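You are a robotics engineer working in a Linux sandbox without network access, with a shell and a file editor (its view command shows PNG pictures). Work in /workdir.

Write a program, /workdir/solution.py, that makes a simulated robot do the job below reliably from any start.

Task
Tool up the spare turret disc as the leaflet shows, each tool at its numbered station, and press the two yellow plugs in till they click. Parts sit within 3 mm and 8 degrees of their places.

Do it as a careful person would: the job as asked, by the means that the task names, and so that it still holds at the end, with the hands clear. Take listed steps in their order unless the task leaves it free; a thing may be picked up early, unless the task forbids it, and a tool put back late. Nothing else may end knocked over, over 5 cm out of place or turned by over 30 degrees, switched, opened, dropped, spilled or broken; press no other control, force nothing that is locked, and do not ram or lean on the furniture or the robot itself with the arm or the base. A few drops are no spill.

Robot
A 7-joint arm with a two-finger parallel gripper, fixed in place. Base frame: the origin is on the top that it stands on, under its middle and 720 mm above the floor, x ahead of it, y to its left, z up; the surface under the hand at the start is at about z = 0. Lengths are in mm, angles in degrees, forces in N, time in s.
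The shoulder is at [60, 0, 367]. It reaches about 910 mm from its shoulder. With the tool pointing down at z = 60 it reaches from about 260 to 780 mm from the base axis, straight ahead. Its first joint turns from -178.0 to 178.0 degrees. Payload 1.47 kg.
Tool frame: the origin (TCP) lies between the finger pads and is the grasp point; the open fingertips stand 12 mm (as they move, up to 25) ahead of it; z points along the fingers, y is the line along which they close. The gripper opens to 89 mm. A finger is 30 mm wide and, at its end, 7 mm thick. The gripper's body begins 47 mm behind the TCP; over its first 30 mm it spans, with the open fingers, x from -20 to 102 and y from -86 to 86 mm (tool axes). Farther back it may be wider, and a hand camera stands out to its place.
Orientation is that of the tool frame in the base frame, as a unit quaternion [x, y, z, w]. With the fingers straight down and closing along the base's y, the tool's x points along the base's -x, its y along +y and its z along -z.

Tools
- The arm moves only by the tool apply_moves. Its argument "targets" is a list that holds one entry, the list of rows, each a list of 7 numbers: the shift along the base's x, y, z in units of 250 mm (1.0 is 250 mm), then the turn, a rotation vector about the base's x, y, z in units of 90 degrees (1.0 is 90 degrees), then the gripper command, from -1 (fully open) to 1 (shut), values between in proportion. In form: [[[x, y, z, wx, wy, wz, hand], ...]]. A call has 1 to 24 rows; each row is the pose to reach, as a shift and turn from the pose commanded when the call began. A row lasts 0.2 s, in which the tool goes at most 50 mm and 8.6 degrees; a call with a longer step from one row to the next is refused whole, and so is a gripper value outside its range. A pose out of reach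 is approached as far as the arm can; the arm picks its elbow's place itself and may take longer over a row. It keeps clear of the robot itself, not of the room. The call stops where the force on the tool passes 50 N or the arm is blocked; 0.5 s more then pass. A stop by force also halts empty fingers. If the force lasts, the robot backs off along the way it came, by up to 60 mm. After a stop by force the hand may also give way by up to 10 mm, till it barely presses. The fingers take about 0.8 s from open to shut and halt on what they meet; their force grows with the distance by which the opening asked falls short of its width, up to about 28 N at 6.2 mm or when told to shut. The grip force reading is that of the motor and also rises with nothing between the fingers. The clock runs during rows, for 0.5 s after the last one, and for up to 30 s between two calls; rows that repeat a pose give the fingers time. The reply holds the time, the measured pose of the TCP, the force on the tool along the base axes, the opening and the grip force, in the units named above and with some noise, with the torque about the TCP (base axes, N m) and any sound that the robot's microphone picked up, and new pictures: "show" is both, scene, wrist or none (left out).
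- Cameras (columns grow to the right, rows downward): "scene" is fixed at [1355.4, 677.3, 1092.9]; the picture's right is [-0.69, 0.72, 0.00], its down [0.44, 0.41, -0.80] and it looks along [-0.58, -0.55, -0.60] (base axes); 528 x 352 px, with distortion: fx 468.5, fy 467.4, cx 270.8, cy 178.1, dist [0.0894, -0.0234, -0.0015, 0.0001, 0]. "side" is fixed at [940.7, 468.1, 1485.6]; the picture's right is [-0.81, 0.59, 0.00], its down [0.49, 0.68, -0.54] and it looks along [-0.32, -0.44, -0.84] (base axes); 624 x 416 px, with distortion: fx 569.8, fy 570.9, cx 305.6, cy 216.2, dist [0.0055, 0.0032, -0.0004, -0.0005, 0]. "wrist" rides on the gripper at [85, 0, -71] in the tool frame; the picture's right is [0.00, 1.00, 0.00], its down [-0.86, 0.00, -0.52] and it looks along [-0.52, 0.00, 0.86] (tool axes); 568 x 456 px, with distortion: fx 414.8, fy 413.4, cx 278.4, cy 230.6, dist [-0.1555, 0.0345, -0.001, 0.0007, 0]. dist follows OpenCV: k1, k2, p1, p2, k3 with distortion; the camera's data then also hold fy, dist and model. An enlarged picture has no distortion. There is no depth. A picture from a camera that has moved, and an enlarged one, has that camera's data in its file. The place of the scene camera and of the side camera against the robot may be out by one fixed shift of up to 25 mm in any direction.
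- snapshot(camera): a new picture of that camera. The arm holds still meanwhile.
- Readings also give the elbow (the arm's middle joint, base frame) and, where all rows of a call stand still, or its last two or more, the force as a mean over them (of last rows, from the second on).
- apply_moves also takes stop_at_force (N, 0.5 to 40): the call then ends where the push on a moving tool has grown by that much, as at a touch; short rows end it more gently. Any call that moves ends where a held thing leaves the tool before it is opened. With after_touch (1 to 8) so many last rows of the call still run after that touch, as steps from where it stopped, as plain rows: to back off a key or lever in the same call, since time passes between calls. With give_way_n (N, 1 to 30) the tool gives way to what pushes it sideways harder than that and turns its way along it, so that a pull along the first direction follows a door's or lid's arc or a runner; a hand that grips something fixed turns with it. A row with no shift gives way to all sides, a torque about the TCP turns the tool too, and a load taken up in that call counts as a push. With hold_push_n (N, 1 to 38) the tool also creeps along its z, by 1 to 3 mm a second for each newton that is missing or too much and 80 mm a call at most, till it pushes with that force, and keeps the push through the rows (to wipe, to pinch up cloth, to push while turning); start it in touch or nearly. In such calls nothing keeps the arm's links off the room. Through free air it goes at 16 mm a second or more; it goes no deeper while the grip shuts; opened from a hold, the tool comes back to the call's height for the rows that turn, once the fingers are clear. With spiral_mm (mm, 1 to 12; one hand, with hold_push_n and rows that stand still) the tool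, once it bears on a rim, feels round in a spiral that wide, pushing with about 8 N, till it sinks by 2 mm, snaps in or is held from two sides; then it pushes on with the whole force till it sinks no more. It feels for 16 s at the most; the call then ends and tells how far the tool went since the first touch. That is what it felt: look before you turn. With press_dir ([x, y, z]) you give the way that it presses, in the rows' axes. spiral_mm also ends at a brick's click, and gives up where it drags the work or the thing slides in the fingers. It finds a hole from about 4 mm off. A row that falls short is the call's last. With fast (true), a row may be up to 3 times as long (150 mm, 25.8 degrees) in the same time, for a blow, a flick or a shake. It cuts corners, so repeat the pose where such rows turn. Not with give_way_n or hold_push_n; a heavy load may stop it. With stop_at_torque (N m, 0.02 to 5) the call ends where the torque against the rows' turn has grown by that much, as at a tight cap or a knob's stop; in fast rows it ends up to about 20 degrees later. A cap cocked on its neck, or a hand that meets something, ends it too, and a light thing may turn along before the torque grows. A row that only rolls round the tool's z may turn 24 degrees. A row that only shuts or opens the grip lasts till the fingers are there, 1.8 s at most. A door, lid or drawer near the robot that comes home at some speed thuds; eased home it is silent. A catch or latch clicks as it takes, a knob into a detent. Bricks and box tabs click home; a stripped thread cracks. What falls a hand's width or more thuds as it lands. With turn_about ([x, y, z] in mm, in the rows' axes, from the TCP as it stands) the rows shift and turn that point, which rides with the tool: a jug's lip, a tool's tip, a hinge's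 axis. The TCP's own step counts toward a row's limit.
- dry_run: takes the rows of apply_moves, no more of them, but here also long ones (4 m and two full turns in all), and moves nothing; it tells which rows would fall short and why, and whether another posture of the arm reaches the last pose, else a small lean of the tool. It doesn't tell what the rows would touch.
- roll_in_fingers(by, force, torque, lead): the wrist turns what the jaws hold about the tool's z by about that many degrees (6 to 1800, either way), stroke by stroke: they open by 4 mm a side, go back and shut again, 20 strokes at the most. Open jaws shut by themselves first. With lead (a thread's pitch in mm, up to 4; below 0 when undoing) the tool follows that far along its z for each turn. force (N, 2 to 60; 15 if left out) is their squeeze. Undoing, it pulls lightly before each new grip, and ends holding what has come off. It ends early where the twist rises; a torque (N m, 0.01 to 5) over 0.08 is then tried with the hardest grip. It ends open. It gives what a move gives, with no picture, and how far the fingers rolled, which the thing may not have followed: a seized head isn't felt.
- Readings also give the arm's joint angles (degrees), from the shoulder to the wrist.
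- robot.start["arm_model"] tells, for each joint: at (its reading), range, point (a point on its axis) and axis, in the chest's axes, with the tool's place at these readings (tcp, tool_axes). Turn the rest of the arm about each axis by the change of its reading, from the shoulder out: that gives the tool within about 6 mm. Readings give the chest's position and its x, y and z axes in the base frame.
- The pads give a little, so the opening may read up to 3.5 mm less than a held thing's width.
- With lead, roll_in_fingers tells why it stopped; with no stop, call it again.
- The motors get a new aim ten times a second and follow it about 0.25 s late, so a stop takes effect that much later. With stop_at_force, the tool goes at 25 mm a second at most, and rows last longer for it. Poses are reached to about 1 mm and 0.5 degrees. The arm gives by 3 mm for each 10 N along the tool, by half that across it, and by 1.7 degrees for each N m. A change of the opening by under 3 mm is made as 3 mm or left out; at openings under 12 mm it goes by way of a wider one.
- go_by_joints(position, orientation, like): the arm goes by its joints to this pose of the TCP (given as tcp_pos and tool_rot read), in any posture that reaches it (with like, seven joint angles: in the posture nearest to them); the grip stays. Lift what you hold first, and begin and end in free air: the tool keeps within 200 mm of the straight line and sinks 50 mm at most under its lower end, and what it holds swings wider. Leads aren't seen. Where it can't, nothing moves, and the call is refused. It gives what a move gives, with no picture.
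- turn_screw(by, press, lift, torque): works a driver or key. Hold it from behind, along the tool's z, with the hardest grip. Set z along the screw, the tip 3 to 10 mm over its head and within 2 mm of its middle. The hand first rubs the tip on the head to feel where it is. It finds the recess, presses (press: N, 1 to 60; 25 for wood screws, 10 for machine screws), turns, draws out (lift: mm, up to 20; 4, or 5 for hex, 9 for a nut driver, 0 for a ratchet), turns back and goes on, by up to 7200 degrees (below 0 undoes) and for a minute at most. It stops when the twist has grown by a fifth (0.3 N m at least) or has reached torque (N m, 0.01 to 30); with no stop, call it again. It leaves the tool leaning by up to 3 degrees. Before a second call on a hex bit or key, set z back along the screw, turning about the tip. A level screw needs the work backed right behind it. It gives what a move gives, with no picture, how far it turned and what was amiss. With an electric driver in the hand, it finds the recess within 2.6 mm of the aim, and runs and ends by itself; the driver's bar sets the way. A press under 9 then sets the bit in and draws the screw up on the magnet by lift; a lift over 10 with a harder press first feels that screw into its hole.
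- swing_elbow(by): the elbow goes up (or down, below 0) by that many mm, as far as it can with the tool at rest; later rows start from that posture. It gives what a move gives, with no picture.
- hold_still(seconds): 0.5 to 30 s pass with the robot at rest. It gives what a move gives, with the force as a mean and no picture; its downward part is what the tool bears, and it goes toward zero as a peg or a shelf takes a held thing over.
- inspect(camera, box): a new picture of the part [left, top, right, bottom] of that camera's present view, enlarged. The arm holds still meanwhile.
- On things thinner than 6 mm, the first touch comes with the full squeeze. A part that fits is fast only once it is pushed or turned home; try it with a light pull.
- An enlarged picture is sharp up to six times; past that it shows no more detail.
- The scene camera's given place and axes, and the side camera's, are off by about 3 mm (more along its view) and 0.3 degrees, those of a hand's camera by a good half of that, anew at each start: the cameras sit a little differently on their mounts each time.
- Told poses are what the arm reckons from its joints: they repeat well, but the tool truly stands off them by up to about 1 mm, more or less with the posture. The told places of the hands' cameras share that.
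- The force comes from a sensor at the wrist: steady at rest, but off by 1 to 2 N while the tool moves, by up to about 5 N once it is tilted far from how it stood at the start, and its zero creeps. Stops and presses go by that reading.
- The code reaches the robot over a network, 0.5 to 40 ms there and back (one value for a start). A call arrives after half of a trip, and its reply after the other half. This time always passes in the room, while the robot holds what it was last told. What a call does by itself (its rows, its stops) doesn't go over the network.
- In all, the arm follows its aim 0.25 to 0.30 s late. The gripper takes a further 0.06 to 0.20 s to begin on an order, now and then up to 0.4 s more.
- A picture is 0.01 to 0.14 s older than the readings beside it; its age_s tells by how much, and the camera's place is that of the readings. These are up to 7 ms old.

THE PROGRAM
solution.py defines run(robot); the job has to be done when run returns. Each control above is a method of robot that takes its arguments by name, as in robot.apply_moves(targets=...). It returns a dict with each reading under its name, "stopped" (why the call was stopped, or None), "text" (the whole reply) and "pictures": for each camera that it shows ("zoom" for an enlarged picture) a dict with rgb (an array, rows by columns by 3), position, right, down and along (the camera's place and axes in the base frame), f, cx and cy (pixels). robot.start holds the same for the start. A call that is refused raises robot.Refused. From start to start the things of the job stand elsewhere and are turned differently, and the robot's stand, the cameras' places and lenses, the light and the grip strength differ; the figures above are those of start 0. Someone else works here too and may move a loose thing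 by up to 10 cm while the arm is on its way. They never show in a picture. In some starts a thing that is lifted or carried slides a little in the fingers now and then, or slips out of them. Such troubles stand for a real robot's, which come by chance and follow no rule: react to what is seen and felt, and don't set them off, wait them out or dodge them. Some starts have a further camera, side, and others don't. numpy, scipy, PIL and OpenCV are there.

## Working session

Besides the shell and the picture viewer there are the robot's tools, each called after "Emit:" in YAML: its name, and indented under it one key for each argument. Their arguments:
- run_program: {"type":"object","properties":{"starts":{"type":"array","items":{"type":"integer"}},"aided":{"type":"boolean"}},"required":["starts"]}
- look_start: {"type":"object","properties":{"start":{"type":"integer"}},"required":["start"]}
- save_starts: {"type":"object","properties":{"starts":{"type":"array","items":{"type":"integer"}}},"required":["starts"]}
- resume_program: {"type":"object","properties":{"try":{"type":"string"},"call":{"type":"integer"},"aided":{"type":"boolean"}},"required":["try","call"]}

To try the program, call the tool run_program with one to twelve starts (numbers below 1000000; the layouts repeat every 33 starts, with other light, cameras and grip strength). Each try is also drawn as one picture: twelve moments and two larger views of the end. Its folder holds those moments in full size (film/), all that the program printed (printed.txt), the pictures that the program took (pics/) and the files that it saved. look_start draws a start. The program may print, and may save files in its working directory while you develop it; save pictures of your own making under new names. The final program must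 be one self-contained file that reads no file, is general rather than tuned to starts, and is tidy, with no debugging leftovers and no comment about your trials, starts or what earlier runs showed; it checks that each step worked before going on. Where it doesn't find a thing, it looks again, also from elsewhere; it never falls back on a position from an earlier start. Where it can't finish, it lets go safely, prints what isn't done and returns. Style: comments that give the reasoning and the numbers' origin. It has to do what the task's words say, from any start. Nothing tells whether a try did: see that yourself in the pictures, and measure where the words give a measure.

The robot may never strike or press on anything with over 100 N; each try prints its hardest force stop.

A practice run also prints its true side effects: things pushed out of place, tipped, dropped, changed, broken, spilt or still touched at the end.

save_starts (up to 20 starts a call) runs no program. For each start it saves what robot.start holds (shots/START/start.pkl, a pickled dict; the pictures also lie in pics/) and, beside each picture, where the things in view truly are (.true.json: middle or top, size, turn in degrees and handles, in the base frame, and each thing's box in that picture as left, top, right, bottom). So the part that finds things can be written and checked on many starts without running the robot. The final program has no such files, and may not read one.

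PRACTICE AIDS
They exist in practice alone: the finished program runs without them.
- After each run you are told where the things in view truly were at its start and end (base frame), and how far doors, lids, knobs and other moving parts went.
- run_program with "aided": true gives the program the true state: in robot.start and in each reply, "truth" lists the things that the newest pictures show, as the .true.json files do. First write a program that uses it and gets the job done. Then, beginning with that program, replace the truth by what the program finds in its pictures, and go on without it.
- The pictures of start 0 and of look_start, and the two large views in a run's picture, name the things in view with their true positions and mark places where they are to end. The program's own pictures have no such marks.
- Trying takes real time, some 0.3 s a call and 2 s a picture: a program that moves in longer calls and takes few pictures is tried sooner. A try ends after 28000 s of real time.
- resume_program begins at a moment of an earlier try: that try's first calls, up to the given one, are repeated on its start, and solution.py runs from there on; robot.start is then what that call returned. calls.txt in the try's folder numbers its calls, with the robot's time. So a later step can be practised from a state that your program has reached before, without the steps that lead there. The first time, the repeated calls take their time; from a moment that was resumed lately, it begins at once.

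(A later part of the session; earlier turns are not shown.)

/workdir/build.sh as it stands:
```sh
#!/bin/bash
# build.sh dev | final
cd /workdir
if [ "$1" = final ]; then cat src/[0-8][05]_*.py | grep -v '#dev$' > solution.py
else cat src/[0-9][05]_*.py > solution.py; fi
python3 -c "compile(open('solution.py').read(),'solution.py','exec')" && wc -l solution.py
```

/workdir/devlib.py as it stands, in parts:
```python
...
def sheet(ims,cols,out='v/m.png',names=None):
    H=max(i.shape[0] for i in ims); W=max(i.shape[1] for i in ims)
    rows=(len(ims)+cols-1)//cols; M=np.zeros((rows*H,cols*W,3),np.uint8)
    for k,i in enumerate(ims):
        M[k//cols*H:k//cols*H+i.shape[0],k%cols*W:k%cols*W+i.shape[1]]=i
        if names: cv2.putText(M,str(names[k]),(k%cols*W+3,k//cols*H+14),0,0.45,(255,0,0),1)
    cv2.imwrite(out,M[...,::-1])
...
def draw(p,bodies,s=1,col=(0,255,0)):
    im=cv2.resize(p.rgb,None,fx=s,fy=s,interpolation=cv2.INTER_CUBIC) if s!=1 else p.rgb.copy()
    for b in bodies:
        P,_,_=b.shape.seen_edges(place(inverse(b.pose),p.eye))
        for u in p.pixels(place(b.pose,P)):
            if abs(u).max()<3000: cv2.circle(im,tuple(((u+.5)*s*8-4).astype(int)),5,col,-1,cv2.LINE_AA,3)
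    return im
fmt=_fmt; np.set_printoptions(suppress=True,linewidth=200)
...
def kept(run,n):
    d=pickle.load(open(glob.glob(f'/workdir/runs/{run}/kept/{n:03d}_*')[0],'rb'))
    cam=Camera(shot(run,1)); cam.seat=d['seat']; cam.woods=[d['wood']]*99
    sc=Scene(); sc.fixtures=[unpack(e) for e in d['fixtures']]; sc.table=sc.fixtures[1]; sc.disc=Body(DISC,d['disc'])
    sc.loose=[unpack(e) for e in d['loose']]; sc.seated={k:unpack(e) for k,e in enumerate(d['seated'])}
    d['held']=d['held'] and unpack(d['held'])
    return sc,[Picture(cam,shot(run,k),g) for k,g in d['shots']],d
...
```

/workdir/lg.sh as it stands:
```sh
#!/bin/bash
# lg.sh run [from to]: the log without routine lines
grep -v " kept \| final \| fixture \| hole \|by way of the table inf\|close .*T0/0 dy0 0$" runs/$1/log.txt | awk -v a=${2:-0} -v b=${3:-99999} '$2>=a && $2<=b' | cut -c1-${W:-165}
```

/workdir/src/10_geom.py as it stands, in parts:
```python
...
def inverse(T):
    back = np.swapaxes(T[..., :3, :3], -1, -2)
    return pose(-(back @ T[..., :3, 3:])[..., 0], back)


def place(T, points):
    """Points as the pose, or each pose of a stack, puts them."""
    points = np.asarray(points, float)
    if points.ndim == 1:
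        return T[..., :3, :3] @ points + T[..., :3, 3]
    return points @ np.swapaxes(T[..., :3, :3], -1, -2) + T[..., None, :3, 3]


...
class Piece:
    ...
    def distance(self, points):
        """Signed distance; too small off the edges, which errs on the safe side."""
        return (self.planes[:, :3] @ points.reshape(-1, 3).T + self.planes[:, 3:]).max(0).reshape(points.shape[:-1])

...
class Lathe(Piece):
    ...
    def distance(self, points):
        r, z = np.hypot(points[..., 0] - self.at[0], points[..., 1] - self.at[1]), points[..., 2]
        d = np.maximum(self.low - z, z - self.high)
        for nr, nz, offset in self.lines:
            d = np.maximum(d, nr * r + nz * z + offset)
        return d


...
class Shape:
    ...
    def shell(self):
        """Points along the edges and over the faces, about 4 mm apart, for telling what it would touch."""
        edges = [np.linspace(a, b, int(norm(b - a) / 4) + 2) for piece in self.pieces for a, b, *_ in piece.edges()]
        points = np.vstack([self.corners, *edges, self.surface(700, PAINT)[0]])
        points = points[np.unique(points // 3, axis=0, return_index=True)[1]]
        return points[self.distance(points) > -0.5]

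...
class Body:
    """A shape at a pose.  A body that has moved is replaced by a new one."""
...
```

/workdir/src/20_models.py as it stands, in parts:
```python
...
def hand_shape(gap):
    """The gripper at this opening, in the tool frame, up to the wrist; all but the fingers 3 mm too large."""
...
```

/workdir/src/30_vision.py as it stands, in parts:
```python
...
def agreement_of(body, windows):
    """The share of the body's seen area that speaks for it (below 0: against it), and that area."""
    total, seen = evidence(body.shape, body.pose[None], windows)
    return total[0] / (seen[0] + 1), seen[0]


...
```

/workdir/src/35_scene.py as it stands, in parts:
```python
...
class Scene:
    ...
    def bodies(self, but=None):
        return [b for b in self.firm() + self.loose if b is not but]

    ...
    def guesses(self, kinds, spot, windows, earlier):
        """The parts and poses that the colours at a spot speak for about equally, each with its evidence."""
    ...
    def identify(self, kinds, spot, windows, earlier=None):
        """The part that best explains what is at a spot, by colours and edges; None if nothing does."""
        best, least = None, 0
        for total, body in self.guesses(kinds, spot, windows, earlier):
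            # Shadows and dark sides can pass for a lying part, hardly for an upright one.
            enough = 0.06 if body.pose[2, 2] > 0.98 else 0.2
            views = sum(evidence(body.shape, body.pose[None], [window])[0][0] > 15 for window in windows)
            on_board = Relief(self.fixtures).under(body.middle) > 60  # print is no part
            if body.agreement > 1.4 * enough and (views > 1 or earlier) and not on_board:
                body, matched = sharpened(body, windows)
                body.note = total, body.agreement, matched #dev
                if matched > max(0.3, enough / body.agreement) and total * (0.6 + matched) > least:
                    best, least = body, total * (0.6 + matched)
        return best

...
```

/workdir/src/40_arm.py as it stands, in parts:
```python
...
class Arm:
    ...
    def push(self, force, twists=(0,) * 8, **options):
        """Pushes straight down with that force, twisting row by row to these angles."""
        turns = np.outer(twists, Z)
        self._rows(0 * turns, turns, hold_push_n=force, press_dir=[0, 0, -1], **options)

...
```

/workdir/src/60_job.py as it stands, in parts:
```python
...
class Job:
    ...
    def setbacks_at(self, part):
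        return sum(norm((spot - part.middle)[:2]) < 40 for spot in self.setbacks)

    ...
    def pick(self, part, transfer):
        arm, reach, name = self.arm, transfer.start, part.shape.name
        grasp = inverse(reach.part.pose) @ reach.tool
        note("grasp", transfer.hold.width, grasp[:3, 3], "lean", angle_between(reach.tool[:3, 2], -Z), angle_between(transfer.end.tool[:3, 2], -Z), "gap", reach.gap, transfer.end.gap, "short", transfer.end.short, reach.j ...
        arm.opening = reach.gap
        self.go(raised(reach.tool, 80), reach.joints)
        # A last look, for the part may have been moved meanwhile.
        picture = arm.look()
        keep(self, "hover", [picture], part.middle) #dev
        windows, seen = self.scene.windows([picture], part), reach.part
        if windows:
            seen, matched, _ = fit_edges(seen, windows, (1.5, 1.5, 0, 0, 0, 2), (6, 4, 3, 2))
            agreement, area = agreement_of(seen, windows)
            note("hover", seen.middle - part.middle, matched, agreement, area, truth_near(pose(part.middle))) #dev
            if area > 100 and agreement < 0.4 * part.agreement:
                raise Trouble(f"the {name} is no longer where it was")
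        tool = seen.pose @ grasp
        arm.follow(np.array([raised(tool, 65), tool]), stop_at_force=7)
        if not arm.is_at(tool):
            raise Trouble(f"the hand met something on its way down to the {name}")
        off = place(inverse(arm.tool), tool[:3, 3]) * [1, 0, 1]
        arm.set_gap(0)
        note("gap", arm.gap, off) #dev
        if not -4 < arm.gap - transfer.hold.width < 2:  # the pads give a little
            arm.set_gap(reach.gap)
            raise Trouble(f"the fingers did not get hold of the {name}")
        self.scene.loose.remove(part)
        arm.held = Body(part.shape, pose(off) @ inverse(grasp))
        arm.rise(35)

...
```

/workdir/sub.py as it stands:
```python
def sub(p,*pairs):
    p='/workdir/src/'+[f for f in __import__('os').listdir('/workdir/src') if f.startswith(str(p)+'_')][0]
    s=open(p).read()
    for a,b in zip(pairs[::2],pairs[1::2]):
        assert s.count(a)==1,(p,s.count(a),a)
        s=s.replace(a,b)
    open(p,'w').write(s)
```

```bash
cd /workdir && python3 - <<'E'
from sub import sub
sub(35,'''        best, least = None, 0
        for total, body in self.guesses(kinds, spot, windows, earlier):
''','''        best, least, guesses = None, 0, self.guesses(kinds, spot, windows, earlier)
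        if earlier:
            agreement, area = agreement_of(earlier, windows)
            guesses.append((agreement * area, Body(earlier.shape, earlier.pose, agreement)))
        for total, body in guesses:
''')
sub(60,'''            if area > 100 and agreement < 0.4 * part.agreement:
''','''            if area > 100 and agreement < 0.4 * part.agreement and matched < 0.25 and not self.setbacks_at(part):
''')
E
for s in 15 17 20 22; do t=$(grep -m1 "passed" runs/024_start$s/log.txt | awk '{print $2}'); echo "== $s $t"; awk -v t=$t '$2>=t-5 && $2<=t+0.1' runs/024_start$s/moves.txt | cut -c1-190|tail -2;  awk -v t=$t '$2>=t-22 && $2<=t+5' runs/024_start$s/log.txt | grep "====\|grasp\|left\|aim\|pressed"|cut -c1-150; done; grep -h "pressed" runs/024*/log.txt | awk '{printf $4"/"$5" "}'
```

```text
== 15 211.5
119  208.2 11 [0.0 0.0 -32.4] [0.0 0.0 0.0] {'stop_at_force': 8} -> [283.7, -20.3, 104.0] [-0.6, -0.3, -4.3] 36.0 [3 -8 -9 172 -5 24 -1] stopped in row 5: the force on the tool changed by as
120  211.5 8 [0.0 0.0 0.0] [0.0 0.0 0.0] {'hold_push_n': 10, 'press_dir': [0, 0, -1], 'spiral_mm': 4} -> [281.7, -20.7, 76.6] [0.2, -0.5, -4.5] 36.0 [4 0 -9 172 -3 15 -3] the tool went since
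118  206.6 aim [0.0 0.1] short 2.91
119  208.2 left 27.42 square[273.0, -21.0, 94.0] y180 T0
120  211.5 left after spiral 0.02
== 17 166.1
 99  166.1 8 [0.0 0.0 0.0] [0.0 0.0 0.0] {'hold_push_n': 10, 'press_dir': [0, 0, -1], 'spiral_mm': 4} -> [185.9, -216.2, 74.9] [-0.1, -0.5, -4.7] 35.9 [-74 3 12 173 -9 3 -8] the tool went si
 97  159.1 aim [-0.9 0.3] short 0.00
 98  160.7 left 27.25 square[178.0, -207.0, 94.0] y135 T0
 99  166.1 left after spiral -5.25
== 20 97.7
 53   96.5 9 [0.0 0.0 -24.0] [-0.0 -0.0 0.0] {'stop_at_force': 4} -> [410.2, -4.6, 99.0] [0.4, 0.0, 0.4] 0.0 [6 9 -6 154 3 17 -3] stopped in row 9: the force on the tool changed by as much a
 54   97.7 8 [0.0 0.0 0.0] [0.0 0.0 0.0] {'hold_push_n': 22, 'press_dir': [0, 0, -1], 'give_way_n': 2} -> [410.3, -4.8, 94.2] [0.7, -0.2, 0.6] 0.0 [5 10 -6 154 3 17 -3] heard: snap stops so 
 47   85.7 aim [-0.5 0.9] short 0.00
 48   87.3 left 11.21 yellow[410.0, -5.0, 78.0] y-166 T0
 49   89.9 left after spiral 4.52
 54   97.7 pressed -0.06 1
 57  100.6 ==== plug at station 8
== 22 368.0
218  364.0 2 [0.8 -0.4 -9.0] [0.2 0.0 -0.3]  -> [172.8, -82.5, 127.5] [0.0, 0.2, -0.2] 33.2 [-43 -8 31 168 -14 55 -15]
220  368.0 2 [-1.3 -0.1 -80.0] [-0.0 -0.3 0.4] {'stop_at_force': 7} -> [172.3, -82.7, 51.8] [0.2, 0.9, -0.4] 33.2 [-43 17 23 163 -42 42 9] stops so far: 1, the hardest at 50 N stopped in row
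212  349.0 claimed round holder at station 3
212  349.0 ==== sleeve at station 5
216  357.2 grasp 28 [19.1 0.0 47.2] lean 37.50 37.50 gap 33.00 46.00 short 7.55 [-8 17 -8 164 -27 36 -3] [-72 32 5 113 21 67 25]
-0.06/1 -0.16/1 -0.16/1 -0.06/1 0.04/1 -0.16/1 -0.26/1 0.14/1 -0.26/1 -0.36/1 -0.06/1 -0.26/1 0.24/1 0.34/1 -0.66/1 -0.66/1 -0.56/1 -0.66/1 -0.66/1 -0.76/1 
```

```bash
cd /workdir && awk '$2>=357 && $2<=384' runs/024_start22/moves.txt | cut -c1-150; W=200 ./lg.sh 024_start22 355 392; grep "kept" runs/024_start22/log.txt | awk '$2>355 && $2<392'; python3 - <<'E'
from devlib import *
import re
n=[int(l.split()[3]) for l in open('runs/024_start22/log.txt') if ' kept ' in l and 'hover' in l and 357<float(l.split()[1])<368][0]
sc,pics,d=kept('024_start22',n)
sc0,p0,_=kept('024_start22',n-1)
sheet([draw(p,sc.bodies()[2:],1) for p in p0+pics],3)
T=d['tool'].copy(); T[:3,3]=[172.3,-82.7,51.8]
P=place(T,hand_shape(33).shell)
for b in sc.bodies():
    if b is sc.table: continue
    dd=b.shape.distance(place(inverse(b.pose),P)); k=dd.argmin()
    if dd[k]<25: print(getattr(b.shape,'name',b.shape.radius),fmt(b.middle),dd[k],fmt(P[k]),fmt(hand_shape(33).shell[k]))
print(P[:,2].min())
E
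```

```text
215  357.2 10 [-76.7 -77.0 0.2] [0.3 -0.0 -60.0]  -> [181.4, -193.0, 173.2] [-0.1, 0.2, -0.1] 88.8 [-66 -20 5 163 7 51 9]
217  363.1 14 [-9.7 110.1 -36.7] [12.5 21.4 87.6]  -> [170.9, -82.5, 136.5] [0.4, 0.1, 0.0] 33.2 [-41 -12 31 168 -12 57 -17]
218  364.0 2 [0.8 -0.4 -9.0] [0.2 0.0 -0.3]  -> [172.8, -82.5, 127.5] [0.0, 0.2, -0.2] 33.2 [-43 -8 31 168 -14 55 -15]
220  368.0 2 [-1.3 -0.1 -80.0] [-0.0 -0.3 0.4] {'stop_at_force': 7} -> [172.3, -82.7, 51.8] [0.2, 0.9, -0.4] 33.2 [-43 17 23 163 -42 42 9] stops so fa
221  369.1 1 [0.0 0.0 0.0] [0.0 0.0 0.0]  -> [172.4, -82.7, 51.9] [0.4, 0.7, 0.0] 27.2 [-43 17 23 163 -42 42 9] stops so far: 1, the hardest at 50 N
222  370.5 4 [0.0 0.0 35.0] [0.0 -0.0 -0.0]  -> [172.2, -82.7, 87.1] [0.3, 0.2, -0.9] 27.2 [-44 5 28 166 -28 47 -3] stops so far: 1, the hardest at 50
223  371.8 4 [0.0 0.0 91.5] [0.0 0.0 -0.0]  -> [172.0, -83.3, 179.0] [0.1, 0.4, -1.1] 27.2 [-37 -24 28 167 -7 68 -24] stops so far: 1, the hardest at 
224  376.0 18 [121.5 -255.6 -12.8] [0.5 -0.6 -119.1]  -> [293.3, -339.3, 165.9] [0.0, 0.0, -1.4] 27.2 [-72 26 5 113 21 73 26] stops so far: 1, the har
225  376.9 2 [0.2 0.4 -5.3] [-0.1 0.0 0.1]  -> [294.3, -338.5, 160.5] [0.2, 0.3, -0.9] 27.2 [-72 26 5 113 21 73 26] stops so far: 1, the hardest at 50
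227  378.2 2 [-0.8 0.0 -14.5] [0.3 0.2 0.2]  -> [293.0, -338.1, 146.3] [-0.1, 0.2, -1.1] 27.2 [-71 28 5 113 21 71 26] stops so far: 1, the hardest at 
229  379.4 2 [0.5 -0.6 -5.3] [0.3 0.3 -0.1]  -> [293.8, -338.6, 140.5] [-0.5, 0.3, -0.8] 27.2 [-71 29 5 113 21 71 26] stops so far: 1, the hardest at 
230  382.3 12 [0.0 0.0 -33.5] [-0.0 0.0 -0.0] {'stop_at_force': 8} -> [294.0, -338.9, 109.6] [-1.3, 1.3, 5.6] 27.2 [-71 33 4 112 21 68 24] stops so fa
231  383.9 1 [0.0 0.0 0.0] [0.0 0.0 0.0]  -> [294.0, -338.9, 109.6] [-0.3, -0.1, 0.0] 45.5 [-71 33 4 112 21 67 24] stops so far: 1, the hardest at 50 
216  357.2     close sleeve [154 -87  19] e[-0.8 -0.4 0.2] T0/0 dy0 (918.69 0.95 0.69)
216  357.2 direct 5.84
216  357.2 grasp 28 [19.1 0.0 47.2] lean 37.50 37.50 gap 33.00 46.00 short 7.55 [-8 17 -8 164 -27 36 -3] [-72 32 5 113 21 67 25]
219  364.0 hover [-0.3 0.2 0.0] 0.70 0.98 240.34 brass [154.0, -87.0, 19.0] y-67 T0
220  368.0   .. stops so far: 1, the hardest at 50 N stopped in row 2: the force on the tool passed its limit at 50 N (the readings are from after the stop); the commanded pose is now the measured one
221  369.1 gap 27.20 [2.0 -0.0 3.9]
226  376.9 held (0.65 (0.88 361.14)) choice 0 0.00 moved [0.4 -0.4 -0.6] 0.30 ERR [-0.3 0.5 -0.2] T0/1
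228  378.2 held (0.67 (0.94 405.89)) choice 0 0.00 moved [0.1 0.1 -0.0] -0.10 ERR [-0.7 1.0 -0.3] T0/1
229  379.4 aim [0.2 0.1] short 0.00
230  382.3 left -0.41 brass [299.0, -320.0, 114.0] y174 T1 round [300.0, -320.0, 52.0] y126 T0
233  385.4 after True 0.83 385.05 brass [299.0, -320.0, 77.0] y176 T0 round [300.0, -320.0, 52.0] y126 T0
233  385.4 ==== sleeve at station 1
237  390.7     close sleeve [  49 -344   19] e[-0.6 1.1 -0.6] T0/0 dy0 (1688.87 0.92 0.68)
237  390.7 direct 2.40
237  390.7 grasp 28 [2.0 0.0 46.5] lean 0.00 0.00 gap 46.00 46.00 short 7.77 [-92 20 -0 153 -0 7 -1] [-30 -5 0 168 -0 17 -0]
216  357.2 kept 45 close pics [69, 70]
219  364.0 kept 46 hover pics [71]
226  376.9 kept 47 held pics [72]
228  378.2 kept 48 held pics [73]
233  385.4 kept 49 after pics [74]
237  390.7 kept 50 close pics [75, 76]
303.8498557962861 [-5.3 43.5 200.0] 1.7105118047579424 [140.7 -66.1 41.7] [-15.0 -23.5 24.5]
125.55476892575606 [33.7 -200.5 16.0] 21.337722354331703 [161.2 -117.2 45.5] [-11.0 31.0 16.5]
163.48213969727703 [298.8 -229.7 27.1] 15.21363799559072 [174.7 -106.2 23.2] [15.0 23.5 24.5]
square holder [224.6 -155.4 52.5] 2.324880126756483 [231.1 -137.0 86.3] [14.0 66.4 -54.7]
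round holder [298.9 -139.7 52.0] 22.453984660580943 [265.6 -116.0 93.4] [40.0 54.0 -83.9]
sleeve [153.2 -87.4 19.2] 2.356349668148571 [155.8 -103.6 37.0] [-7.5 16.5 24.5]
23.21363799559073
```

View /workdir/v/m.png

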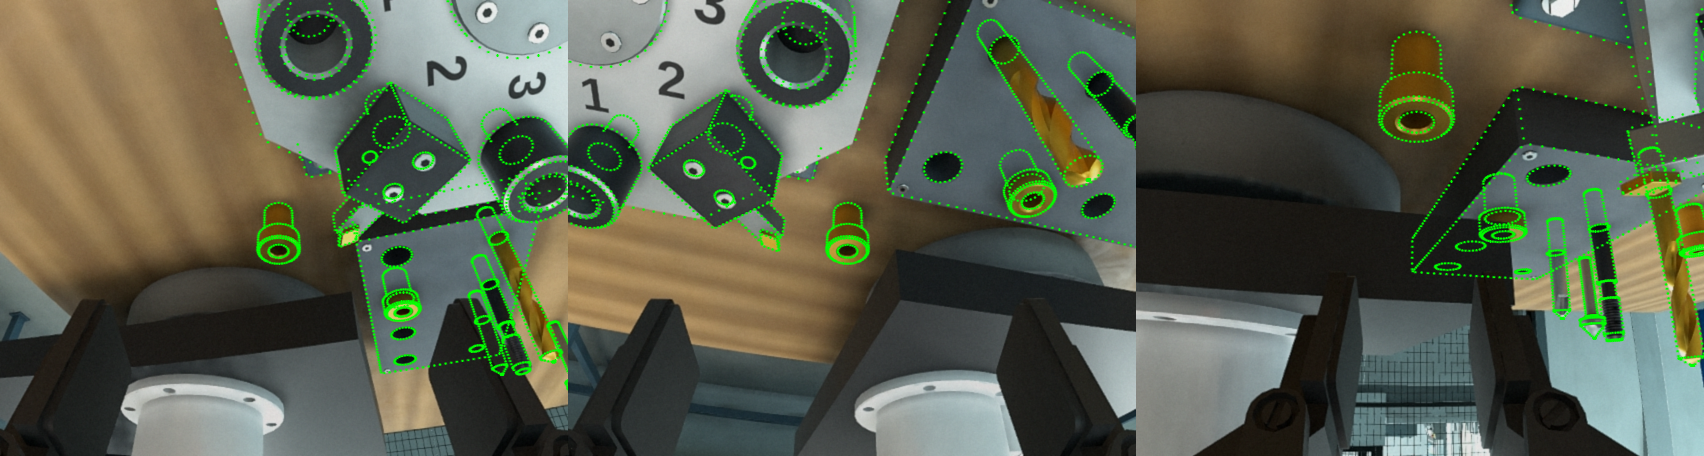

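```bash
cd /workdir && python3 - <<'E'
from sub import sub
sub(60,'''arm.push(10, spiral_mm=4)''','''arm.push(8, spiral_mm=4)''')
E
./build.sh dev; grep -h "end: real" runs/024*/log.txt; free -m; du -sh runs; df -h /workdir | tail -1
```

```text
2007 solution.py
439  766.1 end: real 1118.89 cpu 120.33 MB 214
555  907.5 end: real 1321.82 cpu 163.57 MB 224
383  616.7 end: real 916.81 cpu 84.27 MB 193
513  854.3 end: real 1241.30 cpu 129.15 MB 194
413  697.6 end: real 1092.83 cpu 93.68 MB 193
491  826.4 end: real 1215.28 cpu 134.18 MB 244
410  676.2 end: real 1085.12 cpu 114.27 MB 195
490  809.5 end: real 1253.46 cpu 136.98 MB 221
544  911.2 end: real 1390.56 cpu 158.69 MB 242
470  792.5 end: real 1152.52 cpu 119.67 MB 242
               total        used        free      shared  buff/cache   available
Mem:            3984         387        3283          13         553        3596
Swap:              0           0           0
2.5G	runs
/dev/vda        252G  4.0G   78G   5% /
```

Emit:
run_program:
  starts: [25,26,27,28,29,30,31,32,0,5,13]
  aided: true

```text
start 25: the program ran to its end; ended at 655 s after 395 calls; force stops 0; side effects: none; picture: runs/025_start25/film.png
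truly, at the start (base frame, mm): round tool holder middle [561.0, 414.0, 32.0], turned 91.0 degrees; brass reducing sleeve middle [438.0, -67.0, 19.0], turned -148.0 degrees; spot drill middle [207.0, -127.0, 45.0], turned -135.0 degrees; round tool holder middle [740.0, 311.0, 32.0], turned 171.0 degrees; twist drill middle [286.0, -47.0, 66.0], turned -135.0 degrees; round tool holder middle [384.0, 331.0, 32.0], turned -20.0 degrees; brass reducing sleeve middle [301.0, -187.0, 19.0], turned 39.0 degrees; countersink middle [481.0, -133.0, 44.0], turned -1.0 degrees; round tool holder middle [596.0, 564.0, 32.0], turned 158.0 degrees; brass reducing sleeve middle [212.0, -211.0, 12.0], turned -141.0 degrees; thread tap middle [247.0, -87.0, 56.0], turned -135.0 degrees; square turning holder middle [291.0, 168.0, 33.0], turned -83.0 degrees; square turning holder middle [643.0, 185.0, 14.0], turned -30.0 degrees; yellow blanking plug middle [642.0, 303.0, 39.0], turned -135.0 degrees; yellow blanking plug middle [689.0, 349.0, 39.0], turned -135.0 degrees
truly, at the end (base frame, mm): round tool holder middle [346.0, 149.0, 52.0], turned -17.0 degrees; brass reducing sleeve middle [474.0, 21.0, 77.0], turned -58.0 degrees; spot drill middle [346.0, 148.0, 96.0], turned -42.0 degrees; round tool holder middle [346.0, 21.0, 52.0], turned -11.0 degrees; brass reducing sleeve middle [346.0, 148.0, 77.0], turned -117.0 degrees; twist drill middle [346.0, 22.0, 117.0], turned -120.0 degrees; round tool holder middle [474.0, 21.0, 52.0], turned -49.0 degrees; brass reducing sleeve middle [474.0, 148.0, 77.0], turned 92.0 degrees; countersink middle [474.0, 21.0, 100.0], turned 15.0 degrees; round tool holder middle [473.0, 148.0, 52.0], turned 88.0 degrees; brass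 reducing sleeve middle [346.0, 22.0, 77.0], turned 152.0 degrees; thread tap middle [473.0, 148.0, 107.0], turned -40.0 degrees; square turning holder middle [305.0, 85.0, 53.0], turned 180.0 degrees; square turning holder middle [515.0, 85.0, 53.0], turned 0.0 degrees; yellow blanking plug middle [410.0, -5.0, 53.0], turned -161.0 degrees; yellow blanking plug middle [410.0, 175.0, 53.0], turned -127.0 degrees
The disc is tooled up.

start 26: the program ran to its end; ended at 754 s after 437 calls; force stops 0; side effects: none; picture: runs/025_start26/film.png
truly, at the start (base frame, mm): round tool holder middle [520.0, -7.0, 32.0], turned -137.0 degrees; brass reducing sleeve middle [302.0, -25.0, 19.0], turned -64.0 degrees; spot drill middle [57.0, -236.0, 45.0], turned 180.0 degrees; round tool holder middle [683.0, -96.0, 32.0], turned 138.0 degrees; brass reducing sleeve middle [264.0, -412.0, 19.0], turned -25.0 degrees; twist drill middle [169.0, -236.0, 66.0], turned 180.0 degrees; round tool holder middle [543.0, -438.0, 32.0], turned -161.0 degrees; brass reducing sleeve middle [146.0, -332.0, 19.0], turned 121.0 degrees; countersink middle [137.0, -424.0, 44.0], turned -41.0 degrees; round tool holder middle [693.0, -376.0, 32.0], turned 6.0 degrees; brass reducing sleeve middle [-58.0, -302.0, 19.0], turned 80.0 degrees; thread tap middle [113.0, -236.0, 56.0], turned 180.0 degrees; square turning holder middle [527.0, -331.0, 33.0], turned -27.0 degrees; square turning holder middle [805.0, -75.0, 18.0], turned -38.0 degrees; yellow blanking plug middle [668.0, -240.0, 39.0], turned 180.0 degrees; yellow blanking plug middle [734.0, -240.0, 39.0], turned 180.0 degrees
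truly, at the end (base frame, mm): round tool holder middle [260.0, -230.0, 52.0], turned -172.0 degrees; brass reducing sleeve middle [350.0, -320.0, 77.0], turned -83.0 degrees; spot drill middle [350.0, -140.0, 96.0], turned -101.0 degrees; round tool holder middle [350.0, -140.0, 52.0], turned -151.0 degrees; brass reducing sleeve middle [350.0, -139.0, 77.0], turned 15.0 degrees; twist drill middle [260.0, -231.0, 117.0], turned 158.0 degrees; round tool holder middle [440.0, -230.0, 52.0], turned -124.0 degrees; brass reducing sleeve middle [440.0, -230.0, 77.0], turned 165.0 degrees; countersink middle [350.0, -320.0, 100.0], turned -10.0 degrees; round tool holder middle [350.0, -320.0, 52.0], turned 23.0 degrees; brass reducing sleeve middle [260.0, -231.0, 77.0], turned 152.0 degrees; thread tap middle [440.0, -230.0, 107.0], turned 176.0 degrees; square turning holder middle [276.0, -155.0, 53.0], turned 134.0 degrees; square turning holder middle [424.0, -304.0, 53.0], turned -45.0 degrees; yellow blanking plug middle [286.0, -294.0, 53.0], turned 159.0 degrees; yellow blanking plug middle [414.0, -167.0, 53.0], turned 163.0 degrees
The disc is tooled up.

start 27: the program ran to its end; ended at 687 s after 416 calls; force stops 0; side effects: none; picture: runs/025_start27/film.png
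truly, at the start (base frame, mm): round tool holder middle [647.0, -146.0, 32.0], turned -27.0 degrees; brass reducing sleeve middle [218.0, -352.0, 19.0], turned 7.0 degrees; spot drill middle [57.0, -286.0, 45.0], turned 180.0 degrees; round tool holder middle [521.0, -128.0, 32.0], turned -30.0 degrees; brass reducing sleeve middle [35.0, -330.0, 19.0], turned 171.0 degrees; twist drill middle [169.0, -286.0, 66.0], turned 180.0 degrees; round tool holder middle [841.0, -256.0, 32.0], turned 56.0 degrees; brass reducing sleeve middle [57.0, -214.0, 25.0], turned 180.0 degrees; countersink middle [245.0, -448.0, 44.0], turned 170.0 degrees; round tool holder middle [577.0, -402.0, 32.0], turned -110.0 degrees; brass reducing sleeve middle [260.0, -131.0, 19.0], turned -125.0 degrees; thread tap middle [113.0, -286.0, 56.0], turned 180.0 degrees; square turning holder middle [498.0, -285.0, 38.0], turned -83.0 degrees; square turning holder middle [427.0, -82.0, 33.0], turned 68.0 degrees; yellow blanking plug middle [668.0, -290.0, 39.0], turned 180.0 degrees; yellow blanking plug middle [734.0, -290.0, 39.0], turned 180.0 degrees
truly, at the end (base frame, mm): round tool holder middle [350.0, -370.0, 52.0], turned 39.0 degrees; brass reducing sleeve middle [349.0, -190.0, 77.0], turned 106.0 degrees; spot drill middle [350.0, -190.0, 96.0], turned -148.0 degrees; round tool holder middle [260.0, -280.0, 52.0], turned -94.0 degrees; brass reducing sleeve middle [440.0, -280.0, 77.0], turned -132.0 degrees; twist drill middle [260.0, -280.0, 117.0], turned -168.0 degrees; round tool holder middle [440.0, -280.0, 52.0], turned 132.0 degrees; brass reducing sleeve middle [260.0, -280.0, 77.0], turned -147.0 degrees; countersink middle [349.0, -370.0, 100.0], turned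 -162.0 degrees; round tool holder middle [350.0, -190.0, 52.0], turned -106.0 degrees; brass reducing sleeve middle [350.0, -370.0, 77.0], turned -90.0 degrees; thread tap middle [440.0, -280.0, 107.0], turned -177.0 degrees; square turning holder middle [424.0, -354.0, 53.0], turned -45.0 degrees; square turning holder middle [276.0, -206.0, 53.0], turned 136.0 degrees; yellow blanking plug middle [286.0, -344.0, 53.0], turned 144.0 degrees; yellow blanking plug middle [414.0, -217.0, 53.0], turned 170.0 degrees
sleeve at station 3: the sleeve slipped out of the fingers
The disc is tooled up.

start 28: the program ran to its end; ended at 672 s after 400 calls; force stops 0; side effects: none; picture: runs/025_start28/film.png
truly, at the start (base frame, mm): round tool holder middle [572.0, -403.0, 32.0], turned 119.0 degrees; brass reducing sleeve middle [169.0, -214.0, 25.0], turned 180.0 degrees; spot drill middle [57.0, -286.0, 45.0], turned 180.0 degrees; round tool holder middle [603.0, -85.0, 32.0], turned 64.0 degrees; brass reducing sleeve middle [298.0, -124.0, 19.0], turned 75.0 degrees; twist drill middle [169.0, -286.0, 66.0], turned 180.0 degrees; round tool holder middle [530.0, -94.0, 32.0], turned -126.0 degrees; brass reducing sleeve middle [131.0, -438.0, 19.0], turned 34.0 degrees; countersink middle [-48.0, -352.0, 44.0], turned 162.0 degrees; round tool holder middle [723.0, -147.0, 32.0], turned -132.0 degrees; brass reducing sleeve middle [198.0, -363.0, 12.0], turned -129.0 degrees; thread tap middle [113.0, -286.0, 56.0], turned 180.0 degrees; square turning holder middle [457.0, -93.0, 33.0], turned 76.0 degrees; square turning holder middle [845.0, -231.0, 33.0], turned -17.0 degrees; yellow blanking plug middle [668.0, -290.0, 39.0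], turned 180.0 degrees; yellow blanking plug middle [734.0, -290.0, 39.0], turned 180.0 degrees
truly, at the end (base frame, mm): round tool holder middle [350.0, -370.0, 52.0], turned 128.0 degrees; brass reducing sleeve middle [440.0, -281.0, 77.0], turned -167.0 degrees; spot drill middle [349.0, -190.0, 96.0], turned -147.0 degrees; round tool holder middle [440.0, -280.0, 52.0], turned 72.0 degrees; brass reducing sleeve middle [349.0, -370.0, 77.0], turned 83.0 degrees; twist drill middle [259.0, -280.0, 117.0], turned -168.0 degrees; round tool holder middle [260.0, -280.0, 52.0], turned 175.0 degrees; brass reducing sleeve middle [349.0, -190.0, 77.0], turned 90.0 degrees; countersink middle [349.0, -370.0, 100.0], turned -141.0 degrees; round tool holder middle [350.0, -190.0, 52.0], turned -58.0 degrees; brass reducing sleeve middle [259.0, -281.0, 77.0], turned -156.0 degrees; thread tap middle [440.0, -281.0, 107.0], turned -177.0 degrees; square turning holder middle [424.0, -354.0, 53.0], turned -45.0 degrees; square turning holder middle [275.0, -206.0, 53.0], turned 135.0 degrees; yellow blanking plug middle [286.0, -344.0, 53.0], turned 141.0 degrees; yellow blanking plug middle [414.0, -217.0, 53.0], turned -179.0 degrees
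The disc is tooled up.

start 29: the program ran to its end; ended at 673 s after 404 calls; force stops 0; side effects: none; picture: runs/025_start29/film.png
truly, at the start (base frame, mm): round tool holder middle [779.0, -179.0, 32.0], turned 69.0 degrees; brass reducing sleeve middle [325.0, -81.0, 19.0], turned 46.0 degrees; spot drill middle [7.0, -286.0, 45.0], turned 180.0 degrees; round tool holder middle [494.0, 15.0, 32.0], turned 19.0 degrees; brass reducing sleeve middle [115.0, -407.0, 19.0], turned -39.0 degrees; twist drill middle [119.0, -286.0, 66.0], turned 180.0 degrees; round tool holder middle [404.0, -70.0, 32.0], turned -36.0 degrees; brass reducing sleeve middle [100.0, -518.0, 19.0], turned -50.0 degrees; countersink middle [-169.0, -348.0, 44.0], turned -86.0 degrees; round tool holder middle [658.0, -446.0, 32.0], turned -85.0 degrees; brass reducing sleeve middle [-57.0, -505.0, 19.0], turned -167.0 degrees; thread tap middle [63.0, -286.0, 56.0], turned 180.0 degrees; square turning holder middle [363.0, -477.0, 33.0], turned -111.0 degrees; square turning holder middle [674.0, -80.0, 33.0], turned -53.0 degrees; yellow blanking plug middle [618.0, -290.0, 39.0], turned 180.0 degrees; yellow blanking plug middle [684.0, -290.0, 39.0], turned 180.0 degrees
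truly, at the end (base frame, mm): round tool holder middle [390.0, -280.0, 52.0], turned 8.0 degrees; brass reducing sleeve middle [210.0, -280.0, 77.0], turned 0.0 degrees; spot drill middle [299.0, -190.0, 96.0], turned -93.0 degrees; round tool holder middle [300.0, -190.0, 52.0], turned -10.0 degrees; brass reducing sleeve middle [300.0, -370.0, 77.0], turned -12.0 degrees; twist drill middle [209.0, -280.0, 117.0], turned -167.0 degrees; round tool holder middle [300.0, -370.0, 52.0], turned -110.0 degrees; brass reducing sleeve middle [299.0, -190.0, 77.0], turned -2.0 degrees; countersink middle [300.0, -370.0, 100.0], turned -25.0 degrees; round tool holder middle [210.0, -280.0, 52.0], turned 118.0 degrees; brass reducing sleeve middle [390.0, -281.0, 77.0], turned -111.0 degrees; thread tap middle [390.0, -281.0, 107.0], turned -89.0 degrees; square turning holder middle [374.0, -354.0, 53.0], turned -45.0 degrees; square turning holder middle [225.0, -206.0, 53.0], turned 136.0 degrees; yellow blanking plug middle [236.0, -344.0, 53.0], turned 146.0 degrees; yellow blanking plug middle [364.0, -217.0, 53.0], turned 179.0 degrees
The disc is tooled up.

start 30: the program ran to its end; ended at 664 s after 409 calls; force stops 0; side effects: none; picture: runs/025_start30/film.png
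truly, at the start (base frame, mm): round tool holder middle [692.0, -153.0, 32.0], turned 19.0 degrees; brass reducing sleeve middle [88.0, -449.0, 19.0], turned -68.0 degrees; spot drill middle [-93.0, -286.0, 45.0], turned 180.0 degrees; round tool holder middle [701.0, -281.0, 32.0], turned 103.0 degrees; brass reducing sleeve middle [-230.0, -277.0, 19.0], turned 146.0 degrees; twist drill middle [19.0, -286.0, 66.0], turned 180.0 degrees; round tool holder middle [363.0, -447.0, 32.0], turned 98.0 degrees; brass reducing sleeve middle [-72.0, -493.0, 19.0], turned 54.0 degrees; countersink middle [-149.0, -286.0, 49.0], turned 180.0 degrees; round tool holder middle [606.0, -378.0, 32.0], turned 13.0 degrees; brass reducing sleeve middle [33.0, -482.0, 19.0], turned 101.0 degrees; thread tap middle [-37.0, -286.0, 56.0], turned 180.0 degrees; square turning holder middle [238.0, -481.0, 33.0], turned 148.0 degrees; square turning holder middle [516.0, -47.0, 33.0], turned 30.0 degrees; yellow blanking plug middle [518.0, -290.0, 39.0], turned 180.0 degrees; yellow blanking plug middle [584.0, -290.0, 39.0], turned 180.0 degrees
truly, at the end (base frame, mm): round tool holder middle [110.0, -280.0, 52.0], turned -81.0 degrees; brass reducing sleeve middle [289.0, -281.0, 77.0], turned -29.0 degrees; spot drill middle [199.0, -190.0, 96.0], turned -123.0 degrees; round tool holder middle [200.0, -190.0, 52.0], turned -71.0 degrees; brass reducing sleeve middle [199.0, -190.0, 77.0], turned -131.0 degrees; twist drill middle [109.0, -280.0, 117.0], turned -156.0 degrees; round tool holder middle [200.0, -370.0, 52.0], turned 66.0 degrees; brass reducing sleeve middle [199.0, -370.0, 77.0], turned 79.0 degrees; countersink middle [199.0, -370.0, 100.0], turned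 -136.0 degrees; round tool holder middle [290.0, -280.0, 52.0], turned -23.0 degrees; brass reducing sleeve middle [110.0, -280.0, 77.0], turned 120.0 degrees; thread tap middle [289.0, -280.0, 107.0], turned -78.0 degrees; square turning holder middle [125.0, -206.0, 53.0], turned 135.0 degrees; square turning holder middle [274.0, -355.0, 53.0], turned -45.0 degrees; yellow blanking plug middle [136.0, -344.0, 53.0], turned 136.0 degrees; yellow blanking plug middle [264.0, -216.0, 53.0], turned 168.0 degrees
round holder at station 1: the round holder slipped out of the fingers
round holder at station 3: the round holder slipped out of the fingers
The disc is tooled up.

start 31: the program ran to its end; ended at 880 s after 499 calls; force stops 0; side effects: none; picture: runs/025_start31/film.png
truly, at the start (base frame, mm): round tool holder middle [545.0, -232.0, 37.0], turned -136.0 degrees; brass reducing sleeve middle [-35.0, -204.0, 19.0], turned 157.0 degrees; spot drill middle [107.0, -286.0, 45.0], turned 180.0 degrees; round tool holder middle [444.0, -78.0, 32.0], turned -65.0 degrees; brass reducing sleeve middle [-19.0, -294.0, 19.0], turned 167.0 degrees; twist drill middle [219.0, -286.0, 66.0], turned 180.0 degrees; round tool holder middle [775.0, -144.0, 32.0], turned 41.0 degrees; brass reducing sleeve middle [54.0, -453.0, 19.0], turned -71.0 degrees; countersink middle [149.0, -408.0, 44.0], turned -165.0 degrees; round tool holder middle [590.0, -401.0, 32.0], turned -74.0 degrees; brass reducing sleeve middle [183.0, -505.0, 19.0], turned 128.0 degrees; thread tap middle [163.0, -286.0, 56.0], turned 180.0 degrees; square turning holder middle [586.0, -35.0, 33.0], turned -49.0 degrees; square turning holder middle [730.0,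 -457.0, 33.0], turned -154.0 degrees; yellow blanking plug middle [718.0, -290.0, 39.0], turned 180.0 degrees; yellow blanking plug middle [784.0, -290.0, 39.0], turned 180.0 degrees
truly, at the end (base frame, mm): round tool holder middle [400.0, -370.0, 52.0], turned -173.0 degrees; brass reducing sleeve middle [310.0, -280.0, 77.0], turned -166.0 degrees; spot drill middle [399.0, -191.0, 96.0], turned -166.0 degrees; round tool holder middle [310.0, -280.0, 52.0], turned -111.0 degrees; brass reducing sleeve middle [399.0, -191.0, 77.0], turned -105.0 degrees; twist drill middle [309.0, -280.0, 117.0], turned -168.0 degrees; round tool holder middle [490.0, -280.0, 52.0], turned 42.0 degrees; brass reducing sleeve middle [489.0, -281.0, 77.0], turned -8.0 degrees; countersink middle [400.0, -370.0, 100.0], turned 177.0 degrees; round tool holder middle [400.0, -190.0, 52.0], turned -75.0 degrees; brass reducing sleeve middle [400.0, -370.0, 77.0], turned 167.0 degrees; thread tap middle [489.0, -281.0, 107.0], turned 179.0 degrees; square turning holder middle [326.0, -206.0, 53.0], turned 136.0 degrees; square turning holder middle [474.0, -355.0, 53.0], turned -46.0 degrees; yellow blanking plug middle [336.0, -344.0, 53.0], turned 157.0 degrees; yellow blanking plug middle [464.0, -217.0, 53.0], turned 168.0 degrees
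square holder at station 2: the square holder slipped out of the fingers
square holder at station 2: the square holder slipped out of the fingers
sleeve at station 3: the sleeve slipped out of the fingers
The disc is tooled up.

start 32: the program ran to its end; ended at 1086 s after 608 calls; force stops 0; side effects: none; picture: runs/025_start32/film.png
truly, at the start (base frame, mm): round tool holder middle [612.0, -444.0, 32.0], turned -29.0 degrees; brass reducing sleeve middle [274.0, -90.0, 19.0], turned -173.0 degrees; spot drill middle [7.0, -286.0, 45.0], turned 180.0 degrees; round tool holder middle [658.0, -134.0, 32.0], turned -156.0 degrees; twist drill middle [119.0, -286.0, 66.0], turned 180.0 degrees; round tool holder middle [339.0, -107.0, 32.0], turned -8.0 degrees; brass reducing sleeve middle [52.0, -360.0, 19.0], turned 67.0 degrees; countersink middle [19.0, -413.0, 44.0], turned -38.0 degrees; round tool holder middle [797.0, -396.0, 32.0], turned -45.0 degrees; thread tap middle [63.0, -286.0, 56.0], turned 180.0 degrees; square turning holder middle [486.0, -305.0, 39.0], turned -90.0 degrees; square turning holder middle [432.0, -117.0, 18.0], turned -166.0 degrees; yellow blanking plug middle [618.0, -290.0, 39.0], turned 180.0 degrees; yellow blanking plug middle [684.0, -290.0, 39.0], turned 180.0 degrees; leaflet middle [401.0, -599.0, 133.0], turned -179.0 degrees
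truly, at the end (base frame, mm): round tool holder middle [300.0, -190.0, 52.0], turned 1.0 degrees; brass reducing sleeve middle [301.0, -190.0, 77.0], turned -179.0 degrees; spot drill middle [272.0, -222.0, 79.0], turned -120.0 degrees; round tool holder middle [300.0, -370.0, 52.0], turned 175.0 degrees; brass reducing sleeve middle [390.0, -280.0, 77.0], turned 120.0 degrees; twist drill middle [210.0, -280.0, 117.0], turned -156.0 degrees; round tool holder middle [210.0, -280.0, 52.0], turned -167.0 degrees; brass reducing sleeve middle [210.0, -280.0, 77.0], turned 103.0 degrees; countersink middle [299.0, -370.0, 100.0], turned 4.0 degrees; round tool holder middle [390.0, -280.0, 52.0], turned 43.0 degrees; brass reducing sleeve middle [299.0, -370.0, 77.0], turned -112.0 degrees; thread tap middle [390.0, -280.0, 107.0], turned -90.0 degrees; square turning holder middle [226.0, -206.0, 53.0], turned 135.0 degrees; square turning holder middle [374.0, -354.0, 53.0], turned -44.0 degrees; yellow blanking plug middle [236.0, -344.0, 53.0], turned 149.0 degrees; yellow blanking plug middle [364.0, -216.0, 53.0], turned 175.0 degrees
round holder at station 3: the round holder slipped out of the fingers
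spot drill at station 1: the spot drill slipped out of the fingers
spot drill at station 1: the hand can't get at the spot drill
spot drill at station 1: the hand met something on its way down to the twist drill
spot drill at station 1: the hand can't get at the spot drill
Not done: spot drill at station 1

start 0: the program ran to its end; ended at 625 s after 373 calls; force stops 0; side effects: none; picture: runs/025_start0/film.png
truly, at the start (base frame, mm): round tool holder middle [432.0, -191.0, 35.0], turned -13.0 degrees; brass reducing sleeve middle [294.0, -125.0, 19.0], turned 72.0 degrees; spot drill middle [7.0, -286.0, 45.0], turned 180.0 degrees; round tool holder middle [432.0, -53.0, 32.0], turned 12.0 degrees; brass reducing sleeve middle [-109.0, -479.0, 19.0], turned 75.0 degrees; twist drill middle [119.0, -286.0, 66.0], turned 180.0 degrees; round tool holder middle [754.0, -137.0, 32.0], turned 8.0 degrees; brass reducing sleeve middle [-154.0, -392.0, 19.0], turned -99.0 degrees; countersink middle [12.0, -401.0, 44.0], turned 73.0 degrees; round tool holder middle [397.0, -495.0, 32.0], turned -135.0 degrees; brass reducing sleeve middle [235.0, -453.0, 19.0], turned 148.0 degrees; thread tap middle [63.0, -286.0, 56.0], turned 180.0 degrees; square turning holder middle [676.0, -399.0, 33.0], turned -19.0 degrees; square turning holder middle [567.0, -336.0, 33.0], turned 87.0 degrees; yellow blanking plug middle [618.0, -290.0, 39.0], turned 180.0 degrees; yellow blanking plug middle [684.0, -290.0, 39.0], turned 180.0 degrees
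truly, at the end (base frame, mm): round tool holder middle [210.0, -280.0, 52.0], turned -179.0 degrees; brass reducing sleeve middle [300.0, -370.0, 77.0], turned 98.0 degrees; spot drill middle [299.0, -190.0, 96.0], turned -107.0 degrees; round tool holder middle [300.0, -370.0, 52.0], turned -3.0 degrees; brass reducing sleeve middle [299.0, -190.0, 77.0], turned 135.0 degrees; twist drill middle [210.0, -279.0, 117.0], turned -166.0 degrees; round tool holder middle [390.0, -280.0, 52.0], turned -61.0 degrees; brass reducing sleeve middle [210.0, -280.0, 77.0], turned -46.0 degrees; countersink middle [300.0, -369.0, 100.0], turned 106.0 degrees; round tool holder middle [300.0, -190.0, 52.0], turned -106.0 degrees; brass reducing sleeve middle [390.0, -280.0, 77.0], turned 164.0 degrees; thread tap middle [390.0, -280.0, 107.0], turned -85.0 degrees; square turning holder middle [226.0, -206.0, 53.0], turned 135.0 degrees; square turning holder middle [374.0, -354.0, 53.0], turned -44.0 degrees; yellow blanking plug middle [364.0, -217.0, 53.0], turned -178.0 degrees; yellow blanking plug middle [236.0, -344.0, 53.0], turned 144.0 degrees
The disc is tooled up.

start 5: the program ran to its end; ended at 669 s after 388 calls; force stops 0; side effects: none; picture: runs/025_start5/film.png
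truly, at the start (base frame, mm): round tool holder middle [304.0, 237.0, 32.0], turned 83.0 degrees; brass reducing sleeve middle [306.0, -208.0, 19.0], turned 121.0 degrees; round tool holder middle [732.0, 252.0, 32.0], turned -107.0 degrees; twist drill middle [286.0, -47.0, 66.0], turned -135.0 degrees; round tool holder middle [807.0, 359.0, 32.0], turned 58.0 degrees; countersink middle [168.0, -166.0, 49.0], turned -135.0 degrees; round tool holder middle [566.0, 528.0, 32.0], turned 61.0 degrees; brass reducing sleeve middle [456.0, -117.0, 19.0], turned -104.0 degrees; thread tap middle [247.0, -87.0, 56.0], turned -135.0 degrees; square turning holder middle [411.0, 315.0, 14.0], turned 115.0 degrees; square turning holder middle [676.0, 119.0, 33.0], turned 30.0 degrees; yellow blanking plug middle [642.0, 303.0, 39.0], turned -135.0 degrees; yellow blanking plug middle [689.0, 349.0, 39.0], turned -135.0 degrees; leaflet middle [784.0, -31.0, 133.0], turned -133.0 degrees
truly, at the end (base frame, mm): round tool holder middle [473.0, 21.0, 52.0], turned 76.0 degrees; brass reducing sleeve middle [346.0, 148.0, 77.0], turned -164.0 degrees; spot drill middle [346.0, 148.0, 96.0], turned -33.0 degrees; round tool holder middle [346.0, 21.0, 52.0], turned -47.0 degrees; brass reducing sleeve middle [474.0, 148.0, 77.0], turned 74.0 degrees; twist drill middle [346.0, 20.0, 117.0], turned -118.0 degrees; round tool holder middle [346.0, 148.0, 52.0], turned -44.0 degrees; brass reducing sleeve middle [346.0, 21.0, 77.0], turned 103.0 degrees; countersink middle [473.0, 21.0, 100.0], turned -74.0 degrees; round tool holder middle [474.0, 148.0, 52.0], turned 61.0 degrees; brass reducing sleeve middle [473.0, 21.0, 77.0], turned -84.0 degrees; thread tap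 middle [474.0, 148.0, 107.0], turned -40.0 degrees; square turning holder middle [515.0, 85.0, 53.0], turned 1.0 degrees; square turning holder middle [305.0, 84.0, 53.0], turned -179.0 degrees; yellow blanking plug middle [410.0, -5.0, 53.0], turned -161.0 degrees; yellow blanking plug middle [410.0, 175.0, 53.0], turned -144.0 degrees
The disc is tooled up.

start 13: the program ran to its end; ended at 713 s after 417 calls; force stops 0; side effects: none; picture: runs/025_start13/film.png
truly, at the start (base frame, mm): round tool holder middle [430.0, -172.0, 20.0], turned 144.0 degrees; brass reducing sleeve middle [-44.0, -327.0, 19.0], turned -18.0 degrees; round tool holder middle [411.0, -378.0, 40.0], turned -111.0 degrees; brass reducing sleeve middle [-130.0, -243.0, 19.0], turned 28.0 degrees; twist drill middle [119.0, -286.0, 66.0], turned 180.0 degrees; round tool holder middle [498.0, -67.0, 32.0], turned -97.0 degrees; brass reducing sleeve middle [29.0, -325.0, 20.0], turned 79.0 degrees; countersink middle [-82.0, -410.0, 44.0], turned -4.0 degrees; round tool holder middle [760.0, -131.0, 32.0], turned -23.0 degrees; brass reducing sleeve middle [165.0, -443.0, 19.0], turned 126.0 degrees; thread tap middle [63.0, -286.0, 56.0], turned 180.0 degrees; square turning holder middle [656.0, -437.0, 33.0], turned -94.0 degrees; square turning holder middle [535.0, -358.0, 33.0], turned 57.0 degrees; yellow blanking plug middle [618.0, -290.0, 39.0], turned 180.0 degrees; yellow blanking plug middle [684.0, -290.0, 39.0], turned 180.0 degrees; leaflet middle [421.0, -604.0, 133.0], turned -176.0 degrees
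truly, at the end (base frame, mm): round tool holder middle [210.0, -280.0, 52.0], turned 150.0 degrees; brass reducing sleeve middle [389.0, -280.0, 77.0], turned 31.0 degrees; spot drill middle [300.0, -189.0, 96.0], turned -108.0 degrees; round tool holder middle [390.0, -280.0, 52.0], turned -129.0 degrees; brass reducing sleeve middle [300.0, -189.0, 77.0], turned 118.0 degrees; twist drill middle [210.0, -279.0, 117.0], turned -157.0 degrees; round tool holder middle [300.0, -370.0, 52.0], turned -112.0 degrees; brass reducing sleeve middle [210.0, -280.0, 77.0], turned 105.0 degrees; countersink middle [299.0, -370.0, 100.0], turned 40.0 degrees; round tool holder middle [300.0, -190.0, 52.0], turned -25.0 degrees; brass reducing sleeve middle [299.0, -370.0, 77.0], turned 139.0 degrees; thread tap middle [389.0, -280.0, 107.0], turned -86.0 degrees; square turning holder middle [226.0, -206.0, 53.0], turned 135.0 degrees; square turning holder middle [374.0, -354.0, 53.0], turned -45.0 degrees; yellow blanking plug middle [236.0, -344.0, 53.0], turned 141.0 degrees; yellow blanking plug middle [364.0, -217.0, 53.0], turned -178.0 degrees
The disc is tooled up.
```

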